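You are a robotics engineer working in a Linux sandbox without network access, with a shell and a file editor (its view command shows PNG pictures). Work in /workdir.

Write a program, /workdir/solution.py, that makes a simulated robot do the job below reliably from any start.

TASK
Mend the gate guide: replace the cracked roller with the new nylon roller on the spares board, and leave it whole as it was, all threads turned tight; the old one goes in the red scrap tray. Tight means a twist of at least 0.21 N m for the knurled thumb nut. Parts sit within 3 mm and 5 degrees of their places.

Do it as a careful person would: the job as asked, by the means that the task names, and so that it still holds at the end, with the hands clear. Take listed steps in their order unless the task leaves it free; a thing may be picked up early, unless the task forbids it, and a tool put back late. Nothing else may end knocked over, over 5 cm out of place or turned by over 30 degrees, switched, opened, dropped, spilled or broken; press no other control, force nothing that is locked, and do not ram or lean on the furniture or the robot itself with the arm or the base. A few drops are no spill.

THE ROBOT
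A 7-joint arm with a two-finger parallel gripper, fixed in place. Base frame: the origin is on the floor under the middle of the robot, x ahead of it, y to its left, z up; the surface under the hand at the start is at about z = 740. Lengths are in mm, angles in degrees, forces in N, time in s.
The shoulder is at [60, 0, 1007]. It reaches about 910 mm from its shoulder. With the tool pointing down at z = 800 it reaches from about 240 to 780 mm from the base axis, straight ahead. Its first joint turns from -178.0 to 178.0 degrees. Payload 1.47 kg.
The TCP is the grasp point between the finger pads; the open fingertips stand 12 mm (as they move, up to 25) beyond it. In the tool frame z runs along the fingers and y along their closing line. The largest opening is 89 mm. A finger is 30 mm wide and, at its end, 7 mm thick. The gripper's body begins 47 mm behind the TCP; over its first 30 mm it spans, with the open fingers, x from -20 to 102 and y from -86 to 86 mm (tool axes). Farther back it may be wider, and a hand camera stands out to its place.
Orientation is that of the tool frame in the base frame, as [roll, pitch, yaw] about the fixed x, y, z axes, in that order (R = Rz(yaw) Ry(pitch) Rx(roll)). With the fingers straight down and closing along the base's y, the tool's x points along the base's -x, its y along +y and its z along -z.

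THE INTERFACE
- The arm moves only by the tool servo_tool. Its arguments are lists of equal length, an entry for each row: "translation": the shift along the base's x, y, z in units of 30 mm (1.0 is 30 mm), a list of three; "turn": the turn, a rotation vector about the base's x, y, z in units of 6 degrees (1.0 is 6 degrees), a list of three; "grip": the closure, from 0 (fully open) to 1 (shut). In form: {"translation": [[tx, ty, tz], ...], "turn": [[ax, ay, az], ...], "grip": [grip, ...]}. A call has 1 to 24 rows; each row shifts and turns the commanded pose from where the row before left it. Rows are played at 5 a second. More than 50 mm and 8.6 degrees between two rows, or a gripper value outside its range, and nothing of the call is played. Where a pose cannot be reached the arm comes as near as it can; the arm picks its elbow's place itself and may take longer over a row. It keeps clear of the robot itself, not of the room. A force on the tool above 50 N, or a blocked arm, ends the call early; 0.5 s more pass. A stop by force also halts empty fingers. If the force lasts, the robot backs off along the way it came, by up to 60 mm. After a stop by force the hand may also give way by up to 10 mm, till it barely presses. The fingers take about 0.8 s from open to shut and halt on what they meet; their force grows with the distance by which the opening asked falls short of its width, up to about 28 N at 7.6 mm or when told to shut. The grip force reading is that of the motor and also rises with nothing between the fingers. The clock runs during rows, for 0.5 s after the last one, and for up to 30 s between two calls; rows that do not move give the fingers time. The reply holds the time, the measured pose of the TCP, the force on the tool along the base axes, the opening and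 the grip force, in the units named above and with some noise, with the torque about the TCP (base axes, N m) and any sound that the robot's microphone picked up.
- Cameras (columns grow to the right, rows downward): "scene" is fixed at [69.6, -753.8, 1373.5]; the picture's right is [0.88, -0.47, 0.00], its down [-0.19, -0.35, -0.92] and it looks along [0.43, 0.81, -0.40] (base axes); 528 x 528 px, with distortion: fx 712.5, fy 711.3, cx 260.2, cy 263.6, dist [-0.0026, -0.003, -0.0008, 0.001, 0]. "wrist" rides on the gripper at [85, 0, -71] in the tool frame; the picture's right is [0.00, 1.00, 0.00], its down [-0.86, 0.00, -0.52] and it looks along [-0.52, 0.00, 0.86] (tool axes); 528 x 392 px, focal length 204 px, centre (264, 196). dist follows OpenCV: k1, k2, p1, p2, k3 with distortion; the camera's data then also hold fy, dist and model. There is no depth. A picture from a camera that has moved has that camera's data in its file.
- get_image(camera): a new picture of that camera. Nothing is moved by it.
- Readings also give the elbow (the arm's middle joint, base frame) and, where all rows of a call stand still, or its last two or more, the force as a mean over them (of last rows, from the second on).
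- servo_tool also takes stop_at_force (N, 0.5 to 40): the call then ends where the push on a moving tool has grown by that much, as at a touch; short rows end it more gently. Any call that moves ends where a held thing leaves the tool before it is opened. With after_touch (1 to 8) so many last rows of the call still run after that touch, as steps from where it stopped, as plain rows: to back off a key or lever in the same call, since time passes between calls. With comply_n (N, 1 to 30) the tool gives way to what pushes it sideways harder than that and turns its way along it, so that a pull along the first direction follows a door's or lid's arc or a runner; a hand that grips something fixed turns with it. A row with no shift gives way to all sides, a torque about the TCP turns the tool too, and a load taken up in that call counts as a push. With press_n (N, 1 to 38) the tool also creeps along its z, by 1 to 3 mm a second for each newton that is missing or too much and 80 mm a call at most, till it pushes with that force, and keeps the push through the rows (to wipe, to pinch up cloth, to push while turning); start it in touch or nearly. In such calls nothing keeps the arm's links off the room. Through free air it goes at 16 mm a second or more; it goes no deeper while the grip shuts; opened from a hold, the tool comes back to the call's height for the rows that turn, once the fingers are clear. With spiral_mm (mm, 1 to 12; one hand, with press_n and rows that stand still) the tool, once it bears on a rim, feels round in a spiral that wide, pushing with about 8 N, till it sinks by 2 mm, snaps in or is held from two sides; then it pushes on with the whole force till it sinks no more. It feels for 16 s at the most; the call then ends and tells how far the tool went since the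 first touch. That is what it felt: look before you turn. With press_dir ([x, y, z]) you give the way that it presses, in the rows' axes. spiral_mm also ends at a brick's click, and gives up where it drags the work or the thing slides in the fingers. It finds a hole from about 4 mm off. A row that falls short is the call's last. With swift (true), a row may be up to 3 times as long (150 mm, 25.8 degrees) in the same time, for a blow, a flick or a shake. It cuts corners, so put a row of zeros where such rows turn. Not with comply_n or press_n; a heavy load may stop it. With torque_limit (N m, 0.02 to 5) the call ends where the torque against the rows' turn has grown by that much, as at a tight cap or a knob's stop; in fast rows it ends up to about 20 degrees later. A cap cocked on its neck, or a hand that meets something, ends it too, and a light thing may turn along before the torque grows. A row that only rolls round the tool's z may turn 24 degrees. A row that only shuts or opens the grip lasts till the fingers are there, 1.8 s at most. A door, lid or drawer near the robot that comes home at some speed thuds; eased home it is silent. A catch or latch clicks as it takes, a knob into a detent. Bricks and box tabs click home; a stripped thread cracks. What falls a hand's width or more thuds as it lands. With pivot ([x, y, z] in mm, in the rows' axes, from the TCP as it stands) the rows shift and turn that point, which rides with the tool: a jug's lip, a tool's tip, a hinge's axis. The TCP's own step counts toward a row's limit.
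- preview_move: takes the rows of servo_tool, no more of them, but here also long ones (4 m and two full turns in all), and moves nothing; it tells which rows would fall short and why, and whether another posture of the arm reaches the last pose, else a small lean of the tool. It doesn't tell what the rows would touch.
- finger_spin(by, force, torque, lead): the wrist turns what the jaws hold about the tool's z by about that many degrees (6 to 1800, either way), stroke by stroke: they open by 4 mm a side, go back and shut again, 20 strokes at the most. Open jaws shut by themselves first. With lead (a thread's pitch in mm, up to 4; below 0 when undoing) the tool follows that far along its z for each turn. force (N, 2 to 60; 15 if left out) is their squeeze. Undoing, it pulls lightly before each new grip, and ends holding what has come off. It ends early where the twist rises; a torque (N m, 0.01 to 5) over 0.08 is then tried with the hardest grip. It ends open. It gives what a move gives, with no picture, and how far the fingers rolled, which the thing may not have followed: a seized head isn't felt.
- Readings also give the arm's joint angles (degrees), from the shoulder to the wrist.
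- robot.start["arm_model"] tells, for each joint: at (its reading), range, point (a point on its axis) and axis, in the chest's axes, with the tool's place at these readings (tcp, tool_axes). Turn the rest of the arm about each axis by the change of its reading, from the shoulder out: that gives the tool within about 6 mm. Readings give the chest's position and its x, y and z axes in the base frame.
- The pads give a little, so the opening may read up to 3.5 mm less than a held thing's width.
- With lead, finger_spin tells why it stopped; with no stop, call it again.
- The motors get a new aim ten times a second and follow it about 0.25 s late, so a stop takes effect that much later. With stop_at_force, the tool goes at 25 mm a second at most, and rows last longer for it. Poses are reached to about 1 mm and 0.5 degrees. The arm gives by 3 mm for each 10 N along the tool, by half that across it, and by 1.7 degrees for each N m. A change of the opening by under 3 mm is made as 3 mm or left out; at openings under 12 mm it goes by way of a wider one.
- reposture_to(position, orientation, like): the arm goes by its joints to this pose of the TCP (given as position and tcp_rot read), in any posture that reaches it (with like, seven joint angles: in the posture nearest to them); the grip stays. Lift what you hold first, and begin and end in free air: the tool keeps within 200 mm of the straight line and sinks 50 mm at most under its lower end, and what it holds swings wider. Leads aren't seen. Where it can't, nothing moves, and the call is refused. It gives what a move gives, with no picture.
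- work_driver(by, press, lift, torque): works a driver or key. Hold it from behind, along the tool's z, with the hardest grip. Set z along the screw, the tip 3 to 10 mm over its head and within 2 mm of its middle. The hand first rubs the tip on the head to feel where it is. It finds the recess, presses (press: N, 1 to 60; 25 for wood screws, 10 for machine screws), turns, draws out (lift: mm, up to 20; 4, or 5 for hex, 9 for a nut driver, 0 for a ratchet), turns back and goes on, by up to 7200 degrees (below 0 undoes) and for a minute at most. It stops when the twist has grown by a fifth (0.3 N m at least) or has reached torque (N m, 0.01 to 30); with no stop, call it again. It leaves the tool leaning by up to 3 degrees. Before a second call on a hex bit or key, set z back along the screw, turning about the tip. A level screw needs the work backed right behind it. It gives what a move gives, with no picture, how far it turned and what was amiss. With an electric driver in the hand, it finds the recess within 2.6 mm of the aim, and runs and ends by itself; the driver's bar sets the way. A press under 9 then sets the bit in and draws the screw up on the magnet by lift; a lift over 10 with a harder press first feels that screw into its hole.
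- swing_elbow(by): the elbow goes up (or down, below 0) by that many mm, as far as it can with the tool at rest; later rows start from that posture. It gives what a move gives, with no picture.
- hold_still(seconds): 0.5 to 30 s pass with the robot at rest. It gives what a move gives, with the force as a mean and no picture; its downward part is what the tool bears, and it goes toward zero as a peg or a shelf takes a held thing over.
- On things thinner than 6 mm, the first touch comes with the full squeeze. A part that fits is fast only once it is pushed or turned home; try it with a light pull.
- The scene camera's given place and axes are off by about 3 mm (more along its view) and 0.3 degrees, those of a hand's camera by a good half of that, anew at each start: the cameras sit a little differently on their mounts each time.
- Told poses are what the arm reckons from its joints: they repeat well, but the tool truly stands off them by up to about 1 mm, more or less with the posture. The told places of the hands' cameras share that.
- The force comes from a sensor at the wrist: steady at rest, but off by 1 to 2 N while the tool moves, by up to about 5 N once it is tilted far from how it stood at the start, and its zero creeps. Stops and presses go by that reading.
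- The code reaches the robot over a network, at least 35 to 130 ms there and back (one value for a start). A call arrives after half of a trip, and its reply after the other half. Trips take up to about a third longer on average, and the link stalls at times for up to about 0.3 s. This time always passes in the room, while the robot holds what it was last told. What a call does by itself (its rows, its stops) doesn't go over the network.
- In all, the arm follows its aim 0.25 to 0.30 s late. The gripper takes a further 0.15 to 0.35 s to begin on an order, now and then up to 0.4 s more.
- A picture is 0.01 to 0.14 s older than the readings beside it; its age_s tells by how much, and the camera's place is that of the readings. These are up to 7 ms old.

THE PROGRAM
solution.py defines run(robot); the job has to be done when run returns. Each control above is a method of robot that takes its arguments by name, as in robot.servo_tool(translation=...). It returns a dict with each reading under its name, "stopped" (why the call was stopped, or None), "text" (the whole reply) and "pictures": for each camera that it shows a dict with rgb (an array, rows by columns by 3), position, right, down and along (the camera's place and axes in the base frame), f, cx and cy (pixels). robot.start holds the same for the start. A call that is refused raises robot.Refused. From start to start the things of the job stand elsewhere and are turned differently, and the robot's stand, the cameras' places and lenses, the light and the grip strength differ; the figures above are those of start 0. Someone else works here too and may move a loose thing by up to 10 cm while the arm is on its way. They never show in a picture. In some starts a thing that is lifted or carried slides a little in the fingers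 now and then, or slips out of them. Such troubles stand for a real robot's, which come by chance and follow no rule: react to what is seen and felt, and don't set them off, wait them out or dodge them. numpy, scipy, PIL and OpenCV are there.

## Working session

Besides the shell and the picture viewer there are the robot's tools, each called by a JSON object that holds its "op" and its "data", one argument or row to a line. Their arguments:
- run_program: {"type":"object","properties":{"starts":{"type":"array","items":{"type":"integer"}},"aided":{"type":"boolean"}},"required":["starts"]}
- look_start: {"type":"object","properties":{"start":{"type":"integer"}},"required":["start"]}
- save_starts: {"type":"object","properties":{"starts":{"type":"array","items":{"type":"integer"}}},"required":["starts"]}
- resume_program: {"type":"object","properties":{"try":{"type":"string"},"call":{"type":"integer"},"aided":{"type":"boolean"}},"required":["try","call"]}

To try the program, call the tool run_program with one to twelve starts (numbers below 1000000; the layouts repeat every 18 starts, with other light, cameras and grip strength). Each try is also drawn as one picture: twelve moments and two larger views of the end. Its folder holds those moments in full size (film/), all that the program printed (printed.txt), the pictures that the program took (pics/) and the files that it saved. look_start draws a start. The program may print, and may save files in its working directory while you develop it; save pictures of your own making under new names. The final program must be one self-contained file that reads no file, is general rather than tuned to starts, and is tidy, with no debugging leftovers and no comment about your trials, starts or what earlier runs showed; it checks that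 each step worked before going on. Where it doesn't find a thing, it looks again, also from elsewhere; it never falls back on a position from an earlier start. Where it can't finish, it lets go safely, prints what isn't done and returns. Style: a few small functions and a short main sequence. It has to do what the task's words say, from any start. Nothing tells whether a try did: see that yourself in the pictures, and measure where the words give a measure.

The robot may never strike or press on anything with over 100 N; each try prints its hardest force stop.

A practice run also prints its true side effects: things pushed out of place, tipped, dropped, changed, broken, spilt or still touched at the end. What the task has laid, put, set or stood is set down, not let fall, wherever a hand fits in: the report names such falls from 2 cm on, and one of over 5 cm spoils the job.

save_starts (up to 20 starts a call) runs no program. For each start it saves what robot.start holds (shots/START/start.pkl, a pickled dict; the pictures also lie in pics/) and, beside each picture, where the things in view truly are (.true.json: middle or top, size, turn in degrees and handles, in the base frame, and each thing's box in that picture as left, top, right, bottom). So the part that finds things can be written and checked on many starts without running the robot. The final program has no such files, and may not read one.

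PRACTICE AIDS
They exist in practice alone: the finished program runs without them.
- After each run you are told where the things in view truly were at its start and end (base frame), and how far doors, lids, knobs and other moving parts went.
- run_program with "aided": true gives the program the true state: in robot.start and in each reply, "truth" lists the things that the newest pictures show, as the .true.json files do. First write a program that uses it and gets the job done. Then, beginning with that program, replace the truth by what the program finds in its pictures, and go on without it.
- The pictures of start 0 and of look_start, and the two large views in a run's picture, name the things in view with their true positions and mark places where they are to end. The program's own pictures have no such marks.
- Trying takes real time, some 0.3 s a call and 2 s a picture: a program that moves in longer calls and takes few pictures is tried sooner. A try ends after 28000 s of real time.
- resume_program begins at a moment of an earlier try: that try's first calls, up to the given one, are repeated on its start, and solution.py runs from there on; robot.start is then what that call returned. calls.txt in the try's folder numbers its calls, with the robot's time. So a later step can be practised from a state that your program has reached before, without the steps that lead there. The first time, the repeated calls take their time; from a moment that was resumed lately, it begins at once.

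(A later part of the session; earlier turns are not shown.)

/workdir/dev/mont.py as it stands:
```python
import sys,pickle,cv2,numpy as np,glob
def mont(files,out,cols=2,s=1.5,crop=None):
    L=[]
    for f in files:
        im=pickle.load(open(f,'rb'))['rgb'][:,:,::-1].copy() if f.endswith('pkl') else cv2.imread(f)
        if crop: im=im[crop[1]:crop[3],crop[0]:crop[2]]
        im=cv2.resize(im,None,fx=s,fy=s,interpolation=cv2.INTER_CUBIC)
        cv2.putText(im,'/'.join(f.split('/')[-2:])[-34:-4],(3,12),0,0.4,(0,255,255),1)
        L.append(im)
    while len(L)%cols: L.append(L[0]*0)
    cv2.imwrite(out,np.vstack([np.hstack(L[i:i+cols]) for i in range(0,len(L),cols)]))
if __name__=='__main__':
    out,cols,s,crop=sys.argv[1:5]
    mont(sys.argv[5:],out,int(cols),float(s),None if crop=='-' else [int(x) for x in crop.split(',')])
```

```bash
cd /workdir; cat runs/003*/printed.txt
```

```text
go t 3.7 p [480.4, 150.1, 900.2] rot [180.0, 0.1, -60.1] F [0.1, 0.2, 0.3] M [0.01, 0.0, 0.01] w 30.4 0.1 j [-14.4, 0.4, 34.1, 128.2, -0.2, 51.5, 79.9]  
 [0, 0, 0] (0, 0, 0) 1 0 -> [-0.5 -0.8  0.1] [479.9 149.3 900.3] [179.9, 0.0, -60.2] [0.4, 0.2, 0.2] [0.17, 0.19, 0.12] 34.1
 [0, 0, 0] (0, 0, 0) 1 0 -> [0. 0. 0.] [479.9 149.3 900.3] [179.9, 0.0, -60.2] [0.2, 0.2, 0.1] [0.19, 0.18, 0.1] 34.1
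 [0, 0, 0] (0, 0, 0) 1 0 -> [0. 0. 0.] [479.9 149.3 900.3] [179.9, 0.0, -60.2] [0.1, 0.2, 0.2] [0.16, 0.17, 0.08] 34.1
 [0, 0, 0] (0, 0, 0) 10 0 -> [0. 0. 0.] [479.9 149.3 900.3] [179.9, 0.0, -60.2] [0.1, 0.3, 0.2] [0.17, 0.17, 0.07] 34.1
 [0.3, 0, 0] (0, 0, 0) 1 0 -> [0. 0. 0.] [479.9 149.3 900.3] [179.9, 0.0, -60.2] [0.1, 0.1, 0.1] None 34.1
 [0.3, 0, 0] (0, 0, 0) 1 0 -> [ 1.2 -0.4 -0.2] [481.1 148.9 900.1] [179.9, 0.0, -60.2] [0.1, 0.1, 0.1] None 34.0
 [0.3, 0, 0] (0, 0, 0) 1 0 -> [0.5 1.  0.2] [481.6 149.9 900.3] [179.9, 0.0, -60.2] [0.0, 0.0, 0.0] None 34.1
 [0.3, 0, 0] (0, 0, 0) 1 0 -> [ 0.  -0.1  0. ] [481.6 149.8 900.3] [179.9, 0.0, -60.2] [0.1, 0.2, 0.0] None 34.1
 [-0.3, 0, 0] (0, 0, 0) 1 0 -> [0. 0. 0.] [481.6 149.8 900.3] [179.9, 0.0, -60.2] [0.0, 0.0, 0.1] None 34.1
 [-0.3, 0, 0] (0, 0, 0) 1 0 -> [0. 0. 0.] [481.6 149.8 900.3] [179.9, 0.0, -60.2] [0.1, 0.0, 0.2] None 34.1
 [-0.3, 0, 0] (0, 0, 0) 1 0 -> [0. 0. 0.] [481.6 149.8 900.3] [179.9, 0.0, -60.2] [0.1, 0.0, 0.0] None 34.1
 [-0.3, 0, 0] (0, 0, 0) 1 0 -> [-1.6 -0.5 -0.2] [480.  149.3 900.1] [179.9, 0.0, -60.2] [0.2, 0.0, -0.1] None 34.0
 [0, 0.3, 0] (0, 0, 0) 1 0 -> [0.1 0.1 0.1] [480.1 149.4 900.2] [179.9, 0.0, -60.2] [-0.1, 0.0, -0.2] None 34.0
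 [0, 0.3, 0] (0, 0, 0) 1 0 -> [0.7 1.  0.2] [480.8 150.4 900.4] [179.9, 0.0, -60.2] [-0.1, -0.1, -0.1] None 34.1
 [0, 0.3, 0] (0, 0, 0) 1 0 -> [ 0.  -0.1 -0.1] [480.8 150.3 900.3] [179.9, 0.0, -60.2] [0.2, 0.0, 0.1] None 34.1
 [0, 0.3, 0] (0, 0, 0) 1 0 -> [0. 0. 0.] [480.8 150.3 900.3] [179.9, 0.0, -60.2] [0.3, 0.0, -0.1] None 34.1
 [0, -0.3, 0] (0, 0, 0) 1 0 -> [0. 0. 0.] [480.8 150.3 900.3] [179.9, 0.0, -60.2] [0.3, -0.2, -0.2] None 34.1
 [0, -0.3, 0] (0, 0, 0) 1 0 -> [0. 0. 0.] [480.8 150.3 900.3] [179.9, 0.0, -60.2] [0.1, -0.1, -0.1] None 34.1
 [0, -0.3, 0] (0, 0, 0) 1 0 -> [0. 0. 0.] [480.8 150.3 900.3] [179.9, 0.0, -60.2] [0.1, 0.0, 0.0] None 34.1
 [0, -0.3, 0] (0, 0, 0) 1 0 -> [-0.5 -1.1  0.1] [480.3 149.2 900.4] [179.9, 0.0, -60.2] [0.1, 0.1, -0.1] None 34.0
 [0, 0, -20] (0, 0, 0) 1 0 -> [  0.2   0.3 -20.2] [480.5 149.5 880.2] [179.9, 0.0, -60.2] [0.3, -0.1, -0.3] None 33.9
 [0, 0, 0] (0, 0, 0) 1 0 -> [0. 0. 0.] [480.5 149.5 880.2] [179.9, 0.0, -60.2] [0.3, -0.2, -0.1] [0.23, -0.15, 0.01] 33.9
 [0, 0, -20] (0, 0, 0) 1 0 -> [ -0.3  -0.1 -20.3] [480.2 149.4 859.9] [179.9, 0.1, -60.2] [0.3, 0.0, 0.1] None 33.6
 [0, 0, 0] (0, 0, 0) 1 0 -> [0.1 0.  0.3] [480.3 149.4 860.2] [179.9, 0.0, -60.2] [0.3, 0.0, -0.1] [0.27, 0.02, -0.05] 33.6
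 [0, 0, 20] (0, 0, 0) 4 3 -> [ 0.6  0.1 19.7] [480.9 149.5 879.9] [179.9, 0.0, -60.2] [0.3, -0.1, -0.1] [0.17, -0.16, -0.08] 33.6
 [0, 0, 0] (0, 0, 0) 1 0 -> [-0.1  0.   0. ] [480.8 149.5 879.9] [179.9, 0.0, -60.2] [0.0, -0.1, -0.1] [0.19, -0.17, -0.14] 33.6
 [0, 0, 20] (0, 0, 0) 4 3 -> [-0.7  0.2 20.1] [480.1 149.7 900. ] [179.9, 0.0, -60.2] [0.1, -0.1, 0.0] [0.19, -0.14, -0.06] 33.5
 [0, 0, 0] (0, 0, 0) 1 0 -> [ 0.   0.  -0.1] [480.1 149.7 899.9] [179.9, 0.0, -60.2] [0.3, -0.1, 0.0] [0.24, -0.2, -0.14] 33.5
 [50, 0, 0] (0, 0, 0) 4 3 -> [50.9 -0.3  0.5] [531.  149.4 900.4] [179.9, 0.0, -60.2] [0.4, -0.2, -0.1] [0.35, -0.14, 0.06] 31.9
 [-50, 0, 0] (0, 0, 0) 4 3 -> [-50.5  -0.4  -0.4] [480.5 149.  900. ] [179.9, 0.0, -60.2] [0.3, -0.1, -0.1] [0.2, -0.06, -0.11] 32.8
 [50, 0, 0] (0, 0, 0) 4 3 -> [50.4  0.9  0. ] [530.9 149.9 900. ] [179.9, 0.0, -60.2] [0.1, -0.3, -0.1] [0.37, -0.15, 0.01] 31.3
 [-50, 0, 0] (0, 0, 0) 4 3 -> [-50.6  -0.9  -0.4] [480.3 149.  899.6] [179.9, 0.0, -60.2] [0.1, -0.1, 0.0] [0.1, -0.11, 0.09] 32.2
 [0, 50, 0] (0, 0, 0) 4 3 -> [ 0.3 50.6  0.4] [480.6 199.6 900. ] [179.9, 0.0, -60.2] [0.3, -0.2, -0.1] [0.3, -0.01, -0.05] 34.7
 [0, -50, 0] (0, 0, 0) 4 3 -> [  0.  -50.   -0.1] [480.6 149.6 899.9] [179.9, 0.0, -60.2] [0.4, -0.1, -0.2] [0.3, -0.16, 0.0] 31.5
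 [0, 50, 0] (0, 0, 0) 4 3 -> [-0.1 49.9  0.5] [480.5 199.5 900.4] [179.9, 0.0, -60.2] [0.1, -0.1, -0.1] [0.19, -0.11, -0.03] 34.0
 [0, -50, 0] (0, 0, 0) 4 3 -> [  0.3 -49.9   0. ] [480.8 149.6 900.4] [179.9, 0.0, -60.2] [0.3, -0.2, -0.1] [0.23, -0.28, -0.1] 30.9
low t 49.0 p [479.3, 150.1, 789.3] rot [179.9, 0.1, -59.8] F [0.0, -0.2, -0.2] M [0.01, 0.0, 0.01] w 30.4 0.0 j [-14.2, 15.8, 33.2, 133.4, -15.1, 34.4, 90.4]  
touch t 51.6 p [479.6, 150.2, 765.2] rot [-179.9, 0.1, -59.7] F [0.3, 0.0, 0.4] M [0.0, 0.06, 0.01] w 30.4 0.0 j [-12.0, 19.6, 30.4, 133.4, -19.0, 30.9, 93.1] STOP stopped in row 10: the force on the tool changed by as much as was asked; the commanded pose now lies on the row's line, as far along as the tool got
['time: 51.6', 'position: [479.6, 150.2, 765.2]'] 764.6317477313465
still t 52.6 p [479.6, 150.1, 765.2] rot [-179.9, 0.1, -59.7] F [0.4, 0.0, 0.3] M [0.01, 0.06, 0.01] w 30.4 0.1 j [-12.0, 19.6, 30.4, 133.4, -19.0, 30.9, 93.1]  
 [0, 0, 0] (0, 0, 0) 1 0 -> [0. 0. 0.] [479.6 150.1 765.2] [-179.9, 0.1, -59.7] [0.1, 0.0, 0.1] [0.26, -0.08, 0.15] 30.4
 [0, 0, 2] (0, 0, 0) 1 0 -> [ 0.  -0.1  2. ] [479.6 150.  767.2] [-179.9, 0.1, -59.7] [0.1, -0.2, -0.2] None 30.6
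 [0, 0, 2] (0, 0, 0) 1 0 -> [0.2 0.  1.9] [479.8 150.  769.1] [-179.9, 0.1, -59.7] [0.1, -0.1, -0.3] None 30.8
low t 56.5 p [479.9, 149.9, 790.0] rot [-179.9, 0.1, -60.2] F [0.1, -0.1, -0.4] M [0.01, 0.02, 0.01] w 50.6 0.0 j [-13.6, 15.5, 32.6, 133.4, -14.7, 34.2, 90.5]  
touch t 59.4 p [480.1, 149.8, 763.1] rot [180.0, 0.1, -60.2] F [0.0, 0.1, 0.4] M [0.0, 0.03, -0.01] w 50.6 0.1 j [-11.2, 19.8, 29.5, 133.4, -19.0, 30.5, 93.5] STOP stopped in row 12: the force on the tool changed by as much as was asked; the commanded pose now lies on the row's line, as far along as the tool got
['time: 59.4', 'position: [480.1, 149.8, 763.1]'] 762.5812884676915
still t 60.5 p [480.1, 149.7, 763.1] rot [-179.9, 0.1, -60.2] F [0.0, 0.0, 0.1] M [0.01, 0.03, 0.0] w 50.6 0.3 j [-11.2, 19.8, 29.5, 133.4, -18.9, 30.5, 93.5]  
 [0, 0, 0] (0, 0, 0) 1 0 -> [0. 0. 0.] [480.1 149.7 763.1] [-179.9, 0.1, -60.2] [0.1, -0.2, 0.2] [0.06, -0.04, 0.15] 29.5
 [0, 0, 2] (0, 0, 0) 1 0 -> [-0.3 -0.3  2.1] [479.8 149.4 765.2] [-179.9, 0.1, -60.2] [0.3, -0.2, -0.3] None 29.8
 [0, 0, 2] (0, 0, 0) 1 0 -> [0.2 0.  1.9] [480.  149.4 767.1] [-179.9, 0.1, -60.2] [0.1, -0.2, -0.2] None 30.0
low t 64.3 p [479.4, 150.3, 789.8] rot [179.9, -0.3, -60.2] F [0.2, 0.0, -0.2] M [-0.01, 0.03, 0.0] w 89.0 0.1 j [-12.5, 15.4, 31.8, 133.4, -14.9, 34.3, 90.9]  
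touch t 67.9 p [480.3, 150.8, 752.5] rot [-180.0, -0.2, -60.2] F [0.1, -0.3, 0.4] M [0.05, 0.01, 0.01] w 89.0 0.0 j [-9.2, 21.4, 27.5, 133.2, -20.7, 29.2, 95.0] STOP stopped in row 15: the force on the tool changed by as much as was asked; the commanded pose now lies on the row's line, as far along as the tool got
['time: 67.9', 'position: [480.3, 150.8, 752.5]'] 751.96892762259
still t 69.0 p [480.3, 150.8, 752.6] rot [179.9, -0.3, -60.1] F [-0.1, -0.4, 0.0] M [0.06, 0.01, 0.01] w 89.0 0.0 j [-9.2, 21.4, 27.5, 133.1, -20.7, 29.3, 95.1]  
 [0, 0, 0] (0, 0, 0) 1 0 -> [0. 0. 0.] [480.3 150.8 752.6] [179.9, -0.3, -60.1] [0.1, -0.2, 0.2] [-0.04, -0.16, 0.13] 27.5
 [0, 0, 2] (0, 0, 0) 1 0 -> [ 0.1 -0.4  2.1] [480.4 150.4 754.7] [179.9, -0.3, -60.2] [0.1, -0.1, -0.3] None 27.7
 [0, 0, 2] (0, 0, 0) 1 0 -> [-0.1  0.3  2. ] [480.3 150.7 756.7] [179.9, -0.3, -60.1] [0.1, 0.0, -0.4] None 27.9
time: 69.0
position: [480.3, 150.8, 752.6]
tcp_rot: [179.9, -0.3, -60.1]
wrist_force: [-0.1, -0.4, 0.0]
mean force: [-0.01, -0.28, 0.25]
moment: [0.06, 0.01, 0.01]
gripper_width: 89.0
finger_force: 0.0
joint angles: [-9.2, 21.4, 27.5, 133.1, -20.7, 29.3, 95.1]
elbow: [212.2, 0.2, 1263.0]
chest position: [0.2, -0.0, 1007.1]
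chest axes: [[1.0, 0.0, 0.0], [0.0, 1.0, 0.0], [0.0, 0.0, 1.0]]
```

```bash
cd /workdir; cat > dev/base.py <<'EOF'
import numpy as np, cv2, pickle, math
from scipy.spatial.transform import Rotation as Rot
LOG=open('log.txt','w')
def log(*a): print(*a,file=LOG,flush=True)
def wrap(a): return (a+180)%360-180
def down(yaw):
    c,s=math.cos(math.radians(yaw)),math.sin(math.radians(yaw))
    return np.array([[c,s,0],[s,-c,0],[0,0,-1.]])
def tip(w): return 12+math.sqrt(55**2-(w/2-9)**2)-42.04
class Arm:
    def __init__(s,robot):
        s.r=robot; s.n=0; s.take(robot.start); s.w=s.last['gripper_width']; s.sync()
    def sync(s): s.cp=s.p.copy(); s.cR=s.R.copy(); s.cyaw=s.yaw
    def take(s,rep):
        s.last=rep
        s.p=np.array(rep['position'],float); s.R=Rot.from_euler('xyz',rep['tcp_rot'],degrees=True).as_matrix()
        y=math.degrees(math.atan2(s.R[1,0],s.R[0,0]))
        ref=math.degrees(math.atan2(s.p[1],s.p[0]-60))-rep['joint angles'][6]
        s.yaw=ref+wrap(y-ref)
        return rep
    def extra(s):
        keep=[l for l in s.last['text'].split('\n') if l.split(':')[0] not in ('time','position','tcp_rot','wrist_force','moment','gripper_width','finger_force','joint angles','elbow','chest position','chest axes',"joints allow a turn about the tool's z of")]
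        return ' | '.join(keep)
    def say(s,tag=''):
        r=s.last
        log(tag,'t',r['time'],'p',r['position'],'rot',r['tcp_rot'],'F',r['wrist_force'],'M',r['moment'],'w',r['gripper_width'],r['finger_force'],'j7',r['joint angles'][6],s.extra())
    def g(s): return float(np.clip(1-s.w/89,0,1))
    def move(s,p=None,yaw=None,step=40,w=None,**kw):
        if w is not None: s.w=w
        p=s.cp if p is None else np.array(p,float); yaw=s.cyaw if yaw is None else yaw
        d=p-s.cp; dy=yaw-s.cyaw
        n=max(1,int(math.ceil(max(np.linalg.norm(d)/step,abs(dy)/8))))
        tilt=Rot.from_matrix(down(s.cyaw)@s.cR.T).as_rotvec(degrees=True)
        Rs=[Rot.from_euler('z',dy*i/n,degrees=True)*Rot.from_rotvec(tilt*i/n,degrees=True) for i in range(n+1)]
        T=[(d/n/30).tolist()]*n; A=[((Rs[i+1]*Rs[i].inv()).as_rotvec(degrees=True)/6).tolist() for i in range(n)]
        s.cp=p.copy(); s.cR=down(yaw); s.cyaw=yaw
        for i in range(0,n,24):
            s.take(s.r.servo_tool(translation=T[i:i+24],turn=A[i:i+24],grip=[s.g()]*len(T[i:i+24]),**kw))
            if s.last['stopped']: s.cp[2]=s.p[2]; break
        return s.last
    def exact(s,p,yaw=None,**kw):
        p=np.array(p,float); s.move(p,yaw,**kw)
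        for i in range(3):
            e=p-s.p
            if np.linalg.norm(e)<0.5: break
            s.move(s.cp+0.8*e); s.cp=p.copy()
    def dz(s,d,**kw): return s.move(s.cp+[0,0,d],**kw)
    def toz(s,z,**kw): return s.move([*s.cp[:2],z],**kw)
    def grip(s,w):
        s.w=w
        return s.take(s.r.servo_tool(translation=[[0,0,0]],turn=[[0,0,0]],grip=[s.g()]))
    def spin(s,**kw):
        r=s.take(s.r.finger_spin(**kw)); s.sync(); s.w=r['gripper_width'] if r['finger_force']<3 else 0; s.say('spin'); return r
    def pic(s,tag='',cam='wrist'):
        r=s.r.get_image(camera=cam)
        p=dict(r['pictures'][cam]); p['tcp']=s.p.copy(); p['R']=s.R.copy(); p['tag']=tag; p['truth']=r.get('truth'); p['w']=s.last['gripper_width']
        pickle.dump(p,open(f'p{s.n:03d}_{tag}.pkl','wb')); s.n+=1
        return p
    def tru(s,name,tag='t'):
        return [(t['centre'],t['yaw'],t['tilt']) for t in (s.pic(tag)['truth'] or []) if name in t['name']]
EOF
cat > dev/e3.py <<'EOF'
def run(robot):
    a=Arm(robot); T=robot.start['truth']
    f=lambda n:[t for t in T if t['name']==n]
    base=f('gate guide base')[0]; c=np.array(base['centre'][:2]); yaw=base['yaw']
    u=np.array([math.cos(math.radians(yaw)),math.sin(math.radians(yaw))]); v=np.array([u[1],-u[0]])
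    A=c+45*u; B=c-45*u
    def park(P,z,w,tag):
        a.toz(900,step=15); a.say('lifted'); a.pic('held_'+tag)
        a.move([*P,900],yaw); a.toz(z+12); a.toz(z-10,step=2,stop_at_force=2); a.say('set'); a.pic('set_'+tag)
        a.grip(w); a.toz(810); log(a.tru(tag,'over_'+tag)); a.toz(900)
    for S,P in ((A,c+130*v+90*u),(B,c+130*v+20*u)):
        a.move([*S,900],yaw,w=48); a.exact([*S,870]); a.exact([*S,831+tip(30)]); a.say('at nut')
        for i in range(8):
            r=a.spin(by=-1800,lead=-1.25,**({'torque':0.6} if i==0 else {}))
            if r['finger_force']>3 or r['stopped']: break
        log(a.tru('nut','off'))
        park(P,740+4+11+tip(30)-11,50,'nut')
    a.move([*c,900],yaw); a.pic('nonuts')
    a.move([*c,900],yaw,w=50); a.exact([*c,816+tip(32)]); a.grip(0); a.say('bridge'); a.pic('grip_bridge')
    a.dz(20,step=3); a.say('up'); a.pic('bridge_up')
    park(c+210*v,740+tip(32),50,'bridge')
    a.move([*c,900],yaw); a.pic('nobridge')
    a.move([*A,900],yaw,w=44); a.pic('overA'); a.exact([*A,807.5+tip(24)]); a.grip(0); a.say('spacer'); a.pic('grip_spacer')
    a.dz(40,step=3); a.say('up'); a.pic('spacer_up')
    park(c+130*v-50*u,741.5+tip(24),44,'spacer')
    a.move([*A,900],yaw,w=60); a.pic('overA'); a.exact([*A,784+tip(40)]); a.grip(0); a.say('old'); a.pic('grip_old')
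    a.dz(80,step=4); a.say('up'); a.pic('old_up')
    park(np.array(f('red scrap tray')[0]['centre'][:2]),744+18+tip(40),56,'cracked')
    a.move([*A,900],yaw,w=60); a.pic('bare')
    a.move([*A,870],yaw-80); a.pic('bare_side')
EOF
cat dev/base.py dev/e3.py > solution.py
```

```text
(no output)
```

{"op": "run_program", "data": {
  "starts": [0],
  "aided": true
}}

```text
start 0: the program ran to its end; ended at 690 s after 114 calls; force stops 0; side effects: none; picture: runs/004_start0/film.png
truly, at the start (base frame, mm): gate guide base middle [610.0, 250.0, 789.0], turned -60.0 degrees; nylon roller middle [587.0, 289.0, 786.0], turned -60.0 degrees; roller spacer middle [587.0, 289.0, 812.0], turned -60.0 degrees; nylon roller middle [633.0, 547.0, 775.0], turned -29.0 degrees; roller spacer middle [632.0, 211.0, 812.0], turned -60.0 degrees; guide bridge middle [610.0, 250.0, 823.0], turned -60.0 degrees; knurled thumb nut middle [587.0, 289.0, 835.0], turned -60.0 degrees; knurled thumb nut middle [632.0, 211.0, 835.0], turned -60.0 degrees; cracked roller middle [632.0, 211.0, 786.0], turned -60.0 degrees; guide scrap top [664.0, 22.0, 744.0], turned -82.0 degrees; red scrap tray middle [664.0, 22.0, 757.0], turned -82.0 degrees
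truly, at the end (base frame, mm): gate guide base middle [610.0, 249.0, 789.0], turned -58.0 degrees; nylon roller middle [587.0, 287.0, 786.0], turned -59.0 degrees; roller spacer middle [587.0, 287.0, 812.0], turned -59.0 degrees; nylon roller middle [633.0, 547.0, 775.0], turned -29.0 degrees; roller spacer middle [473.0, 227.0, 746.0], turned -57.0 degrees; guide bridge middle [429.0, 145.0, 744.0], turned -60.0 degrees; knurled thumb nut middle [509.0, 168.0, 748.0], turned 124.0 degrees; knurled thumb nut middle [542.0, 106.0, 748.0], turned -20.0 degrees; cracked roller middle [664.0, 22.0, 764.0], turned -58.0 degrees; guide scrap top [664.0, 22.0, 744.0], turned -82.0 degrees; red scrap tray middle [664.0, 22.0, 757.0], turned -82.0 degrees; leaflet middle [900.0, 310.0, 873.0], turned -90.0 degrees; spares board middle [673.0, 550.0, 747.0], turned -98.0 degrees
```

```bash
cd /workdir; cat runs/004*/log.txt; ls runs/004*
```

```text
at nut t 10.4 p [632.8, 211.1, 855.7] rot [-179.9, -0.2, -60.4] F [0.0, -0.1, 0.0] M [0.01, 0.0, 0.01] w 48.0 0.1 j7 96.2 
spin t 80.3 p [631.8, 210.8, 858.9] rot [-179.5, 0.2, -150.4] F [0.4, -0.3, -0.3] M [0.04, 0.05, 0.0] w 44.8 0.1 j7 -168.2 mean force: [0.37, -0.12, -0.33] | fingers rolled: -990.0 | strokes: 6
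spin t 143.9 p [631.9, 210.6, 862.4] rot [179.5, 0.3, -160.5] F [0.3, -0.4, -0.2] M [0.05, 0.05, 0.0] w 45.1 0.1 j7 -162.8 mean force: [0.34, -0.3, -0.32] | fingers rolled: -710.0 | strokes: 5
spin t 216.0 p [632.5, 211.1, 864.8] rot [-179.7, -0.6, 99.0] F [0.4, -0.2, -0.1] M [0.02, 0.05, 0.0] w 44.8 0.1 j7 -71.1 mean force: [0.53, -0.35, -0.26] | fingers rolled: -621.0 | strokes: 6
spin t 290.9 p [633.6, 210.9, 869.0] rot [179.6, -0.5, -163.8] F [0.4, -0.3, -0.3] M [0.04, 0.06, 0.01] w 44.8 0.0 j7 -161.5 mean force: [0.39, -0.21, -0.21] | fingers rolled: -821.0 | strokes: 7
spin t 339.1 p [634.6, 210.5, 874.5] rot [-178.8, 0.0, 72.1] F [0.7, 0.0, -0.7] M [-0.02, 0.09, 0.01] w 30.1 27.5 j7 -46.7 fingers rolled: -238.0 | strokes: 5 | stopped: it has come off its thread and is still held
[([587.0, 288.0, 835.0], -58.0, 0), ([634.0, 211.0, 847.0], 113.0, 1)]
lifted t 340.2 p [634.0, 211.1, 899.7] rot [179.8, 0.2, 72.0] F [0.4, -0.1, -0.9] M [0.0, 0.06, 0.0] w 30.1 28.2 j7 -46.2 
set t 347.2 p [541.7, 107.0, 775.0] rot [179.9, 0.1, -60.2] F [0.6, -0.1, 0.4] M [0.01, 0.07, 0.01] w 30.1 27.6 j7 71.4 stopped in row 5: the force on the tool changed by as much as was asked; the commanded pose now lies on the row's line, as far along as the tool got
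[([587.0, 288.0, 835.0], -58.0, 0), ([542.0, 106.0, 748.0], -20.0, 0)]
at nut t 358.0 p [587.1, 288.8, 855.9] rot [179.8, 0.1, -60.0] F [0.3, 0.1, 0.2] M [-0.02, 0.05, 0.01] w 47.4 0.1 j7 89.5 
spin t 427.5 p [586.8, 287.7, 858.6] rot [-179.3, 0.1, -150.1] F [0.5, -0.5, 0.1] M [0.06, 0.09, 0.0] w 44.8 0.1 j7 -162.9 mean force: [0.61, -0.45, 0.13] | fingers rolled: -990.0 | strokes: 6
spin t 491.4 p [586.8, 287.6, 860.7] rot [-179.9, 0.4, -149.7] F [0.6, -0.2, 0.1] M [0.02, 0.1, 0.01] w 44.8 0.0 j7 -164.5 mean force: [0.56, -0.38, -0.08] | fingers rolled: -720.0 | strokes: 5
spin t 555.8 p [586.5, 286.9, 863.1] rot [179.5, 0.4, -150.1] F [0.5, -0.2, -0.2] M [0.02, 0.11, 0.02] w 44.8 0.1 j7 -164.9 mean force: [0.5, -0.22, -0.16] | fingers rolled: -720.0 | strokes: 5
spin t 603.0 p [586.7, 287.2, 868.9] rot [179.6, 0.3, -150.1] F [0.4, -0.5, -1.1] M [0.06, 0.09, 0.02] w 30.1 28.2 j7 -165.0 fingers rolled: -540.0 | strokes: 4 | stopped: it has come off its thread and is still held
[([586.0, 287.0, 847.0], 33.0, 1), ([542.0, 106.0, 748.0], -20.0, 0)]
lifted t 604.3 p [586.9, 287.1, 900.7] rot [179.9, 0.0, -150.1] F [0.2, -0.4, -1.1] M [0.06, 0.05, 0.01] w 30.1 28.4 j7 -165.9 
set t 616.0 p [508.7, 168.4, 769.5] rot [-179.8, -0.1, -59.8] F [0.5, -0.3, -0.2] M [0.04, 0.06, 0.02] w 30.1 27.9 j7 83.9 stopped in row 8: the force on the tool changed by as much as was asked; the commanded pose now lies on the row's line, as far along as the tool got
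[([509.0, 168.0, 748.0], 124.0, 0), ([542.0, 106.0, 748.0], -20.0, 0)]
bridge t 627.1 p [610.2, 249.7, 840.8] rot [-179.8, -0.1, -59.5] F [0.3, -0.8, -0.2] M [0.06, 0.13, 0.2] w 32.0 27.7 j7 87.3 mean force: [0.51, -0.63, -0.18]
up t 629.2 p [610.1, 249.9, 861.2] rot [-179.8, -0.1, -60.1] F [0.7, -0.5, -2.8] M [0.07, 0.13, 0.01] w 32.0 27.8 j7 87.6 
lifted t 630.6 p [610.7, 250.1, 899.9] rot [-179.9, -0.1, -60.0] F [0.6, -0.6, -2.9] M [0.09, 0.11, 0.0] w 32.0 28.2 j7 87.2 
set t 637.1 p [429.0, 145.6, 765.0] rot [-179.9, -0.1, -60.0] F [0.7, -0.6, -2.8] M [0.08, 0.12, 0.02] w 32.0 28.2 j7 83.7 stopped in row 8: the force on the tool changed by as much as was asked; the commanded pose now lies on the row's line, as far along as the tool got
[([429.0, 145.0, 744.0], -60.0, 0)]
spacer t 649.2 p [633.0, 211.2, 832.2] rot [-179.9, 0.0, -60.0] F [1.7, 1.1, -0.1] M [0.09, 0.03, 0.01] w 24.0 28.2 j7 83.2 mean force: [1.17, 0.31, -0.11]
up t 652.7 p [632.2, 210.7, 872.8] rot [-179.9, -0.1, -60.0] F [0.5, -0.4, -0.6] M [0.05, 0.1, 0.0] w 24.0 27.7 j7 82.8 
lifted t 653.9 p [631.8, 210.7, 900.5] rot [-179.9, -0.1, -60.0] F [0.3, -0.6, -0.6] M [0.07, 0.08, 0.01] w 24.0 27.9 j7 82.6 
set t 659.3 p [472.4, 228.2, 766.3] rot [180.0, -0.1, -60.0] F [0.3, -1.1, 0.0] M [0.13, 0.09, 0.01] w 24.0 28.1 j7 93.1 stopped in row 9: the force on the tool changed by as much as was asked; the commanded pose now lies on the row's line, as far along as the tool got
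[([587.0, 287.0, 812.0], -59.0, 0), ([473.0, 227.0, 746.0], -57.0, 0)]
old t 670.8 p [633.2, 210.9, 807.4] rot [-179.8, -0.1, -60.1] F [2.9, -1.1, -0.3] M [0.08, 0.08, 0.0] w 40.0 28.3 j7 82.7 mean force: [1.7, -0.65, -0.24]
up t 675.5 p [632.8, 211.2, 887.8] rot [-179.8, -0.1, -60.0] F [0.3, -0.6, -0.8] M [0.07, 0.09, 0.0] w 40.0 28.0 j7 82.1 
lifted t 676.4 p [632.7, 210.9, 899.5] rot [-179.8, -0.1, -60.1] F [0.2, -0.4, -0.8] M [0.06, 0.06, 0.0] w 40.0 27.9 j7 82.1 
set t 682.0 p [664.3, 22.3, 785.6] rot [-179.8, -0.1, -60.1] F [0.2, -0.4, 0.5] M [0.06, 0.07, 0.02] w 40.0 28.3 j7 63.0 stopped in row 9: the force on the tool changed by as much as was asked; the commanded pose now lies on the row's line, as far along as the tool got
[([664.0, 22.0, 764.0], -58.0, 0)]
calls.txt
film
film.png
log.txt
p000_off.pkl
p001_held_nut.pkl
p002_set_nut.pkl
p003_over_nut.pkl
p004_off.pkl
p005_held_nut.pkl
p006_set_nut.pkl
p007_over_nut.pkl
p008_nonuts.pkl
p009_grip_bridge.pkl
p010_bridge_up.pkl
p011_held_bridge.pkl
p012_set_bridge.pkl
p013_over_bridge.pkl
p014_nobridge.pkl
p015_overA.pkl
p016_grip_spacer.pkl
p017_spacer_up.pkl
p018_held_spacer.pkl
p019_set_spacer.pkl
p020_over_spacer.pkl
p021_overA.pkl
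p022_grip_old.pkl
p023_old_up.pkl
p024_held_cracked.pkl
p025_set_cracked.pkl
p026_over_cracked.pkl
p027_bare.pkl
p028_bare_side.pkl
pics
printed.txt
solution.py
```

```bash
cd /workdir; R=runs/004_start0; python3 dev/mont.py pics/a.png 5 1.8 174,60,354,340 $R/p001* $R/p005* $R/p007* $R/p008* $R/p010* $R/p011* $R/p013* $R/p014* $R/p017* $R/p018* $R/p020* $R/p021* $R/p023* $R/p026* $R/p027*
```

```text
(no output)
```

View /workdir/pics/a.png

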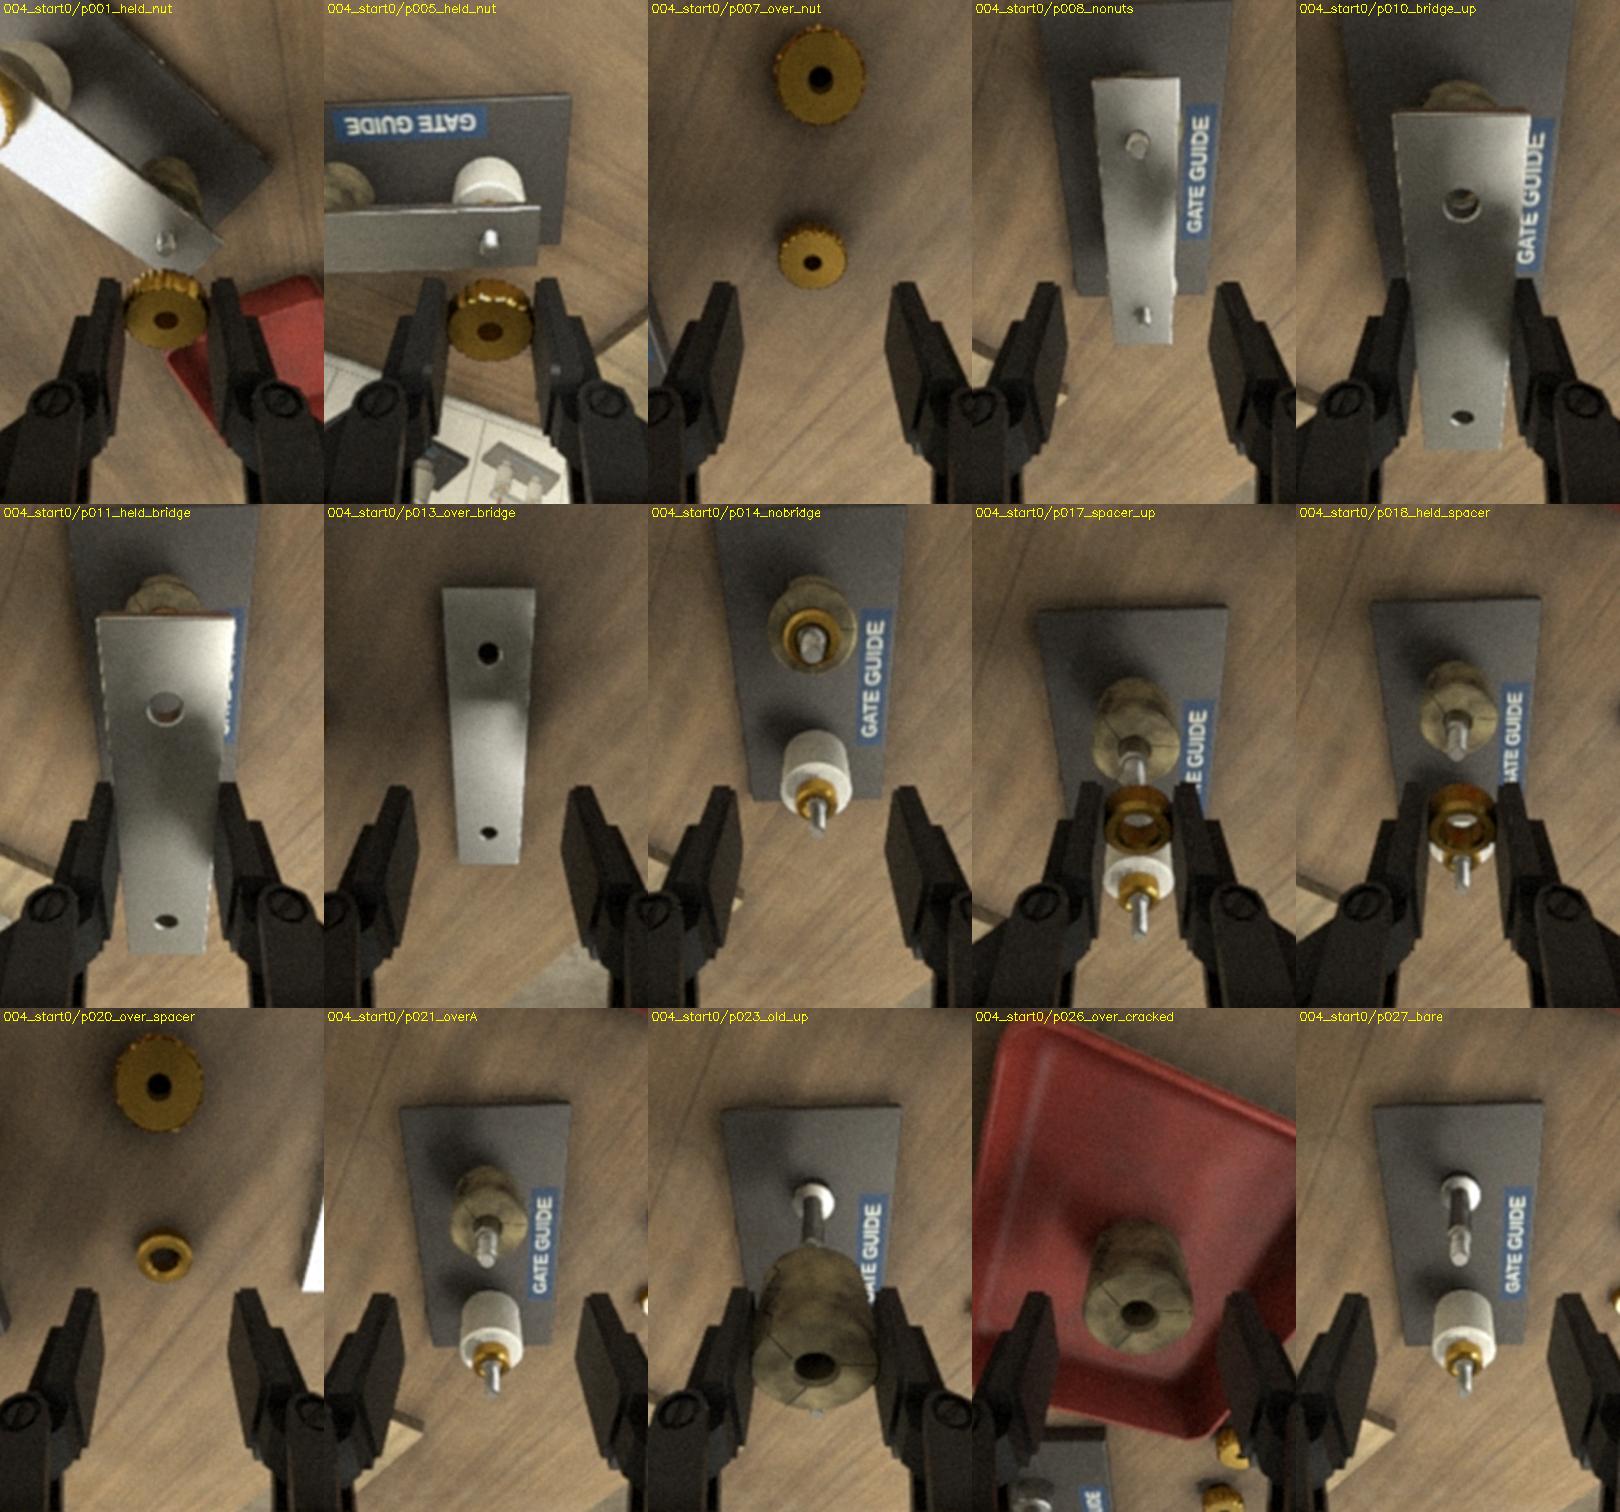

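```bash
cd /workdir; python3 -c "
import json,pickle,numpy as np
for i in range(18):
    d=pickle.load(open(f'shots/{i}/start.pkl','rb'))
    T=json.load(open(f'shots/{i}/pics/000_scene.true.json'))['things']
    sh=np.array(d['chest position'])+np.array(d['arm_model']['point'][0])@np.array(d['chest axes'])
    b=[t for t in T if t['name']=='gate guide base'][0]; s=[t for t in T if t['name']=='nylon roller' and t['centre'][2]<780][0]
    pol=lambda p:(int(np.hypot(*(np.array(p[:2])-sh[:2]))),int(np.degrees(np.arctan2(p[1]-sh[1],p[0]-sh[0]))))
    print(i,sh.round(),'guide',pol(b['centre']),b['yaw'],'spare',pol(s['centre']),s['centre'][2],'start',pol(d['position']),'j',d['joint angles'])
"
```

```text
0 [  60.    0. 1007.] guide (603, 24) -60.0 spare (792, 43) 775.0 start (404, -13) j [-41.0, -15.3, 23.1, 109.9, 6.0, 84.3, 160.7]
1 [  60.    0. 1007.] guide (537, 26) -128.0 spare (849, 38) 775.0 start (379, -23) j [-37.0, -19.7, 11.5, 119.3, 3.9, 80.1, 153.2]
2 [  60.    0. 1007.] guide (606, 42) -87.0 spare (795, 46) 760.0 start (424, -8) j [78.8, -41.6, -65.2, 113.9, -37.2, 87.2, -157.4]
3 [  60.   -0. 1007.] guide (552, 27) -109.0 spare (664, 43) 775.0 start (335, 21) j [69.8, -35.6, -34.0, 122.0, -19.0, 88.8, -138.5]
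4 [  60.    0. 1007.] guide (535, 27) -106.0 spare (710, 49) 775.0 start (337, 27) j [67.2, -32.0, -28.5, 120.0, -14.6, 88.7, -137.3]
5 [  60.    0. 1007.] guide (503, -75) -116.0 spare (642, -65) 760.0 start (401, -58) j [-59.1, -15.0, 0.4, 118.3, 0.1, 76.8, 121.4]
6 [  60.    0. 1007.] guide (573, 21) -126.0 spare (733, 45) 775.0 start (392, -24) j [-41.2, -17.5, 14.0, 118.7, 4.3, 78.3, 151.3]
7 [  60.   -0. 1007.] guide (550, 37) -76.0 spare (697, 46) 775.0 start (422, 57) j [57.6, -10.9, 0.1, 117.0, 0.1, 73.9, -122.3]
8 [  60.   -0. 1007.] guide (574, 25) -74.0 spare (726, 41) 775.0 start (354, -11) j [-90.7, -51.7, 50.5, 120.7, 37.6, 96.5, 131.2]
9 [  60.   -0. 1007.] guide (614, 31) -95.0 spare (852, 51) 775.0 start (419, 46) j [43.9, -10.7, 2.5, 103.6, 0.5, 87.0, -133.7]
10 [  60.    0. 1007.] guide (576, 31) -96.0 spare (714, 43) 760.0 start (494, 52) j [52.3, 4.0, 0.0, 88.8, 0.0, 87.2, -127.8]
11 [  60.    0. 1007.] guide (627, 14) -54.0 spare (814, 32) 775.0 start (352, 2) j [81.3, -46.6, -47.2, 111.4, -33.1, 102.1, -142.7]
12 [  60.    0. 1007.] guide (503, -67) -175.0 spare (621, -71) 760.0 start (491, -79) j [-78.1, 2.4, -1.7, 98.6, 0.1, 79.0, 100.1]
13 [  60.    0. 1007.] guide (573, 32) -121.0 spare (765, 43) 775.0 start (412, 34) j [49.3, -13.4, -13.0, 115.5, -3.1, 77.7, -142.8]
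14 [  60.   -0. 1007.] guide (620, -39) -154.0 spare (633, -20) 775.0 start (485, -43) j [-42.9, 1.6, -0.6, 107.2, 0.0, 71.2, 136.4]
15 [  60.    0. 1007.] guide (661, 25) -97.0 spare (873, 40) 775.0 start (333, 15) j [68.2, -39.0, -37.8, 127.2, -22.7, 85.7, -141.1]
16 [  60.    0. 1007.] guide (569, 28) -88.0 spare (779, 41) 775.0 start (331, 0) j [81.4, -53.4, -44.8, 115.7, -35.7, 104.8, -139.6]
17 [  60.    0. 1007.] guide (512, 36) -65.0 spare (692, 42) 760.0 start (420, 53) j [52.7, -11.3, 0.6, 114.8, 0.2, 76.6, -126.8]
```

```bash
cd /workdir; python3 - <<'EOF'
s=open('dev/base.py').read()
s=s.replace('''def down(yaw):
    c,s=math.cos(math.radians(yaw)),math.sin(math.radians(yaw))
    return np.array([[c,s,0],[s,-c,0],[0,0,-1.]])''','''def down(yaw,lean=0):
    return Rot.from_euler('ZY',[yaw,-lean],degrees=True).as_matrix()@np.diag([1.,-1,-1])''')
s=s.replace("s.cyaw=s.yaw\n    def take","s.cyaw=s.yaw; s.clean=math.degrees(math.asin(s.R[2,0]))\n    def take")
s=s.replace("s.w=s.last['gripper_width']; s.sync()","s.w=s.last['gripper_width']; s.sync(); s.lean=0")
i=s.index("    def move"); j=s.index("    def exact")
s=s[:i]+'''    def move(s,p=None,yaw=None,step=40,w=None,lean=None,**kw):
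        if w is not None: s.w=w
        if lean is not None: s.lean=lean
        p=s.cp if p is None else np.array(p,float); yaw=s.cyaw if yaw is None else yaw
        d=p-s.cp; dy=yaw-s.cyaw; dl=s.lean-s.clean
        n=max(1,int(math.ceil(max(np.linalg.norm(d)/step,math.hypot(dy,dl)/8))))
        Rs=[Rot.from_matrix(s.cR)]+[Rot.from_matrix(down(s.cyaw+dy*i/n,s.clean+dl*i/n)) for i in range(1,n+1)]
        T=[(d/n/30).tolist()]*n; A=[((Rs[i+1]*Rs[i].inv()).as_rotvec(degrees=True)/6).tolist() for i in range(n)]
        s.cp=p.copy(); s.cR=down(yaw,s.lean); s.cyaw=yaw; s.clean=s.lean
        for i in range(0,n,24):
            s.take(s.r.servo_tool(translation=T[i:i+24],turn=A[i:i+24],grip=[s.g()]*len(T[i:i+24]),**kw))
            if s.last['stopped']:
                if 'stop_at_force' in kw: s.cp[2]=s.p[2]
                else: s.say('STOPPED'); s.sync()
                break
        return s.last
'''+s[j:]
open('dev/base.py','w').write(s)
EOF
cat > dev/e4.py <<'EOF'
def hd(a): return np.array([math.cos(math.radians(a)),math.sin(math.radians(a))])
SH=np.array([60,0,1007.])
def bearing(p): return math.degrees(math.atan2(p[1],p[0]-60))
def need(p,lean):
    R=down(bearing(p),lean); return np.linalg.norm(p-247*R[:,2]-76*R[:,0]-SH)
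def run(robot):
    a=Arm(robot); T=robot.start['truth']
    f=lambda n:[t for t in T if t['name']==n]
    base=f('gate guide base')[0]; c=np.array(base['centre'][:2]); b=bearing(c)
    yaw=b+wrap(base['yaw']-b); u=hd(yaw); v=hd(yaw-90)
    a.move([*(c-110*hd(b)),1060],b,lean=30); a.say('over'); a.pic('over')
    a.move([*c,930],b,lean=0); a.pic('cal')
    a.move([*c,930],b+135); a.pic('cal')
    a.move([*c,930],b+70); a.pic('cal')
    a.move([*c,930],b-70); a.pic('cal')
    a.move([*c,930],b-135); a.pic('cal')
    a.move([*c,890],yaw); p=a.pic('cal'); a.say('cal')
    def spare(tag):
        L=[t for t in a.pic(tag)['truth'] if t['name']=='nylon roller' and np.linalg.norm(np.array(t['centre'][:2])-c)>60]
        log(tag,[(t['centre'],t['yaw'],t['tilt']) for t in L],'tcp',a.p,a.last['gripper_width'],a.last['wrist_force'],a.extra())
        return np.array(L[0]['centre']) if L else None
    s=[np.array(t['centre']) for t in f('nylon roller') if t['centre'][2]<780][0]
    def plan(s):
        G=s+[0,0,7]
        for lean in range(25,61,5):
            R=down(bearing(s),lean); P=G-10*R[:,2]
            if need(P,lean)<643: break
        return P,lean,R
    P,lean,R=plan(s); log('lean',lean,need(P,lean))
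    a.toz(930); a.move([*(P-120*R[:,2])[:2],930],bearing(s),lean=lean,w=64); a.say('pre')
    for k in range(2):
        s2=spare('pre'); s=s if s2 is None else s2
        P,lean,R=plan(s); a.move(P-70*R[:,2],bearing(s),lean=lean)
    a.exact(P,step=15); a.say('at'); a.grip(0); a.say('grip'); spare('grip')
    a.move(P-30*R[:,2]+[0,0,10],step=10); spare('lift')
    K=c+140*v
    a.move([*a.cp[:2]-40*hd(bearing(s)),900]); spare('up')
    a.move([*K,900],bearing(K)); spare('carried')
    z=P[2]-s[2]+760
    a.toz(z+10); a.toz(z-10,step=2,stop_at_force=2); a.say('set'); a.grip(64); a.move(a.cp-50*a.cR[:,2]); 
    a.move([*K,830],yaw,lean=0); s=spare('parked')
    for k in range(3):
        if s is None or abs(s[2]-760)>2: break
        a.exact([*s[:2],758+tip(40)]); a.grip(0); spare('grip')
        a.dz(30); spare('lift'); a.toz(890); spare('up'); a.move([*(K+60*u),890]); spare('carried'); a.move([*K,890]); spare('back')
        a.toz(792); a.toz(770,step=2,stop_at_force=2); a.say('set'); a.grip(64); a.toz(830); s=spare('parked')
EOF
cat dev/base.py dev/e4.py > solution.py
```

```text
(no output)
```

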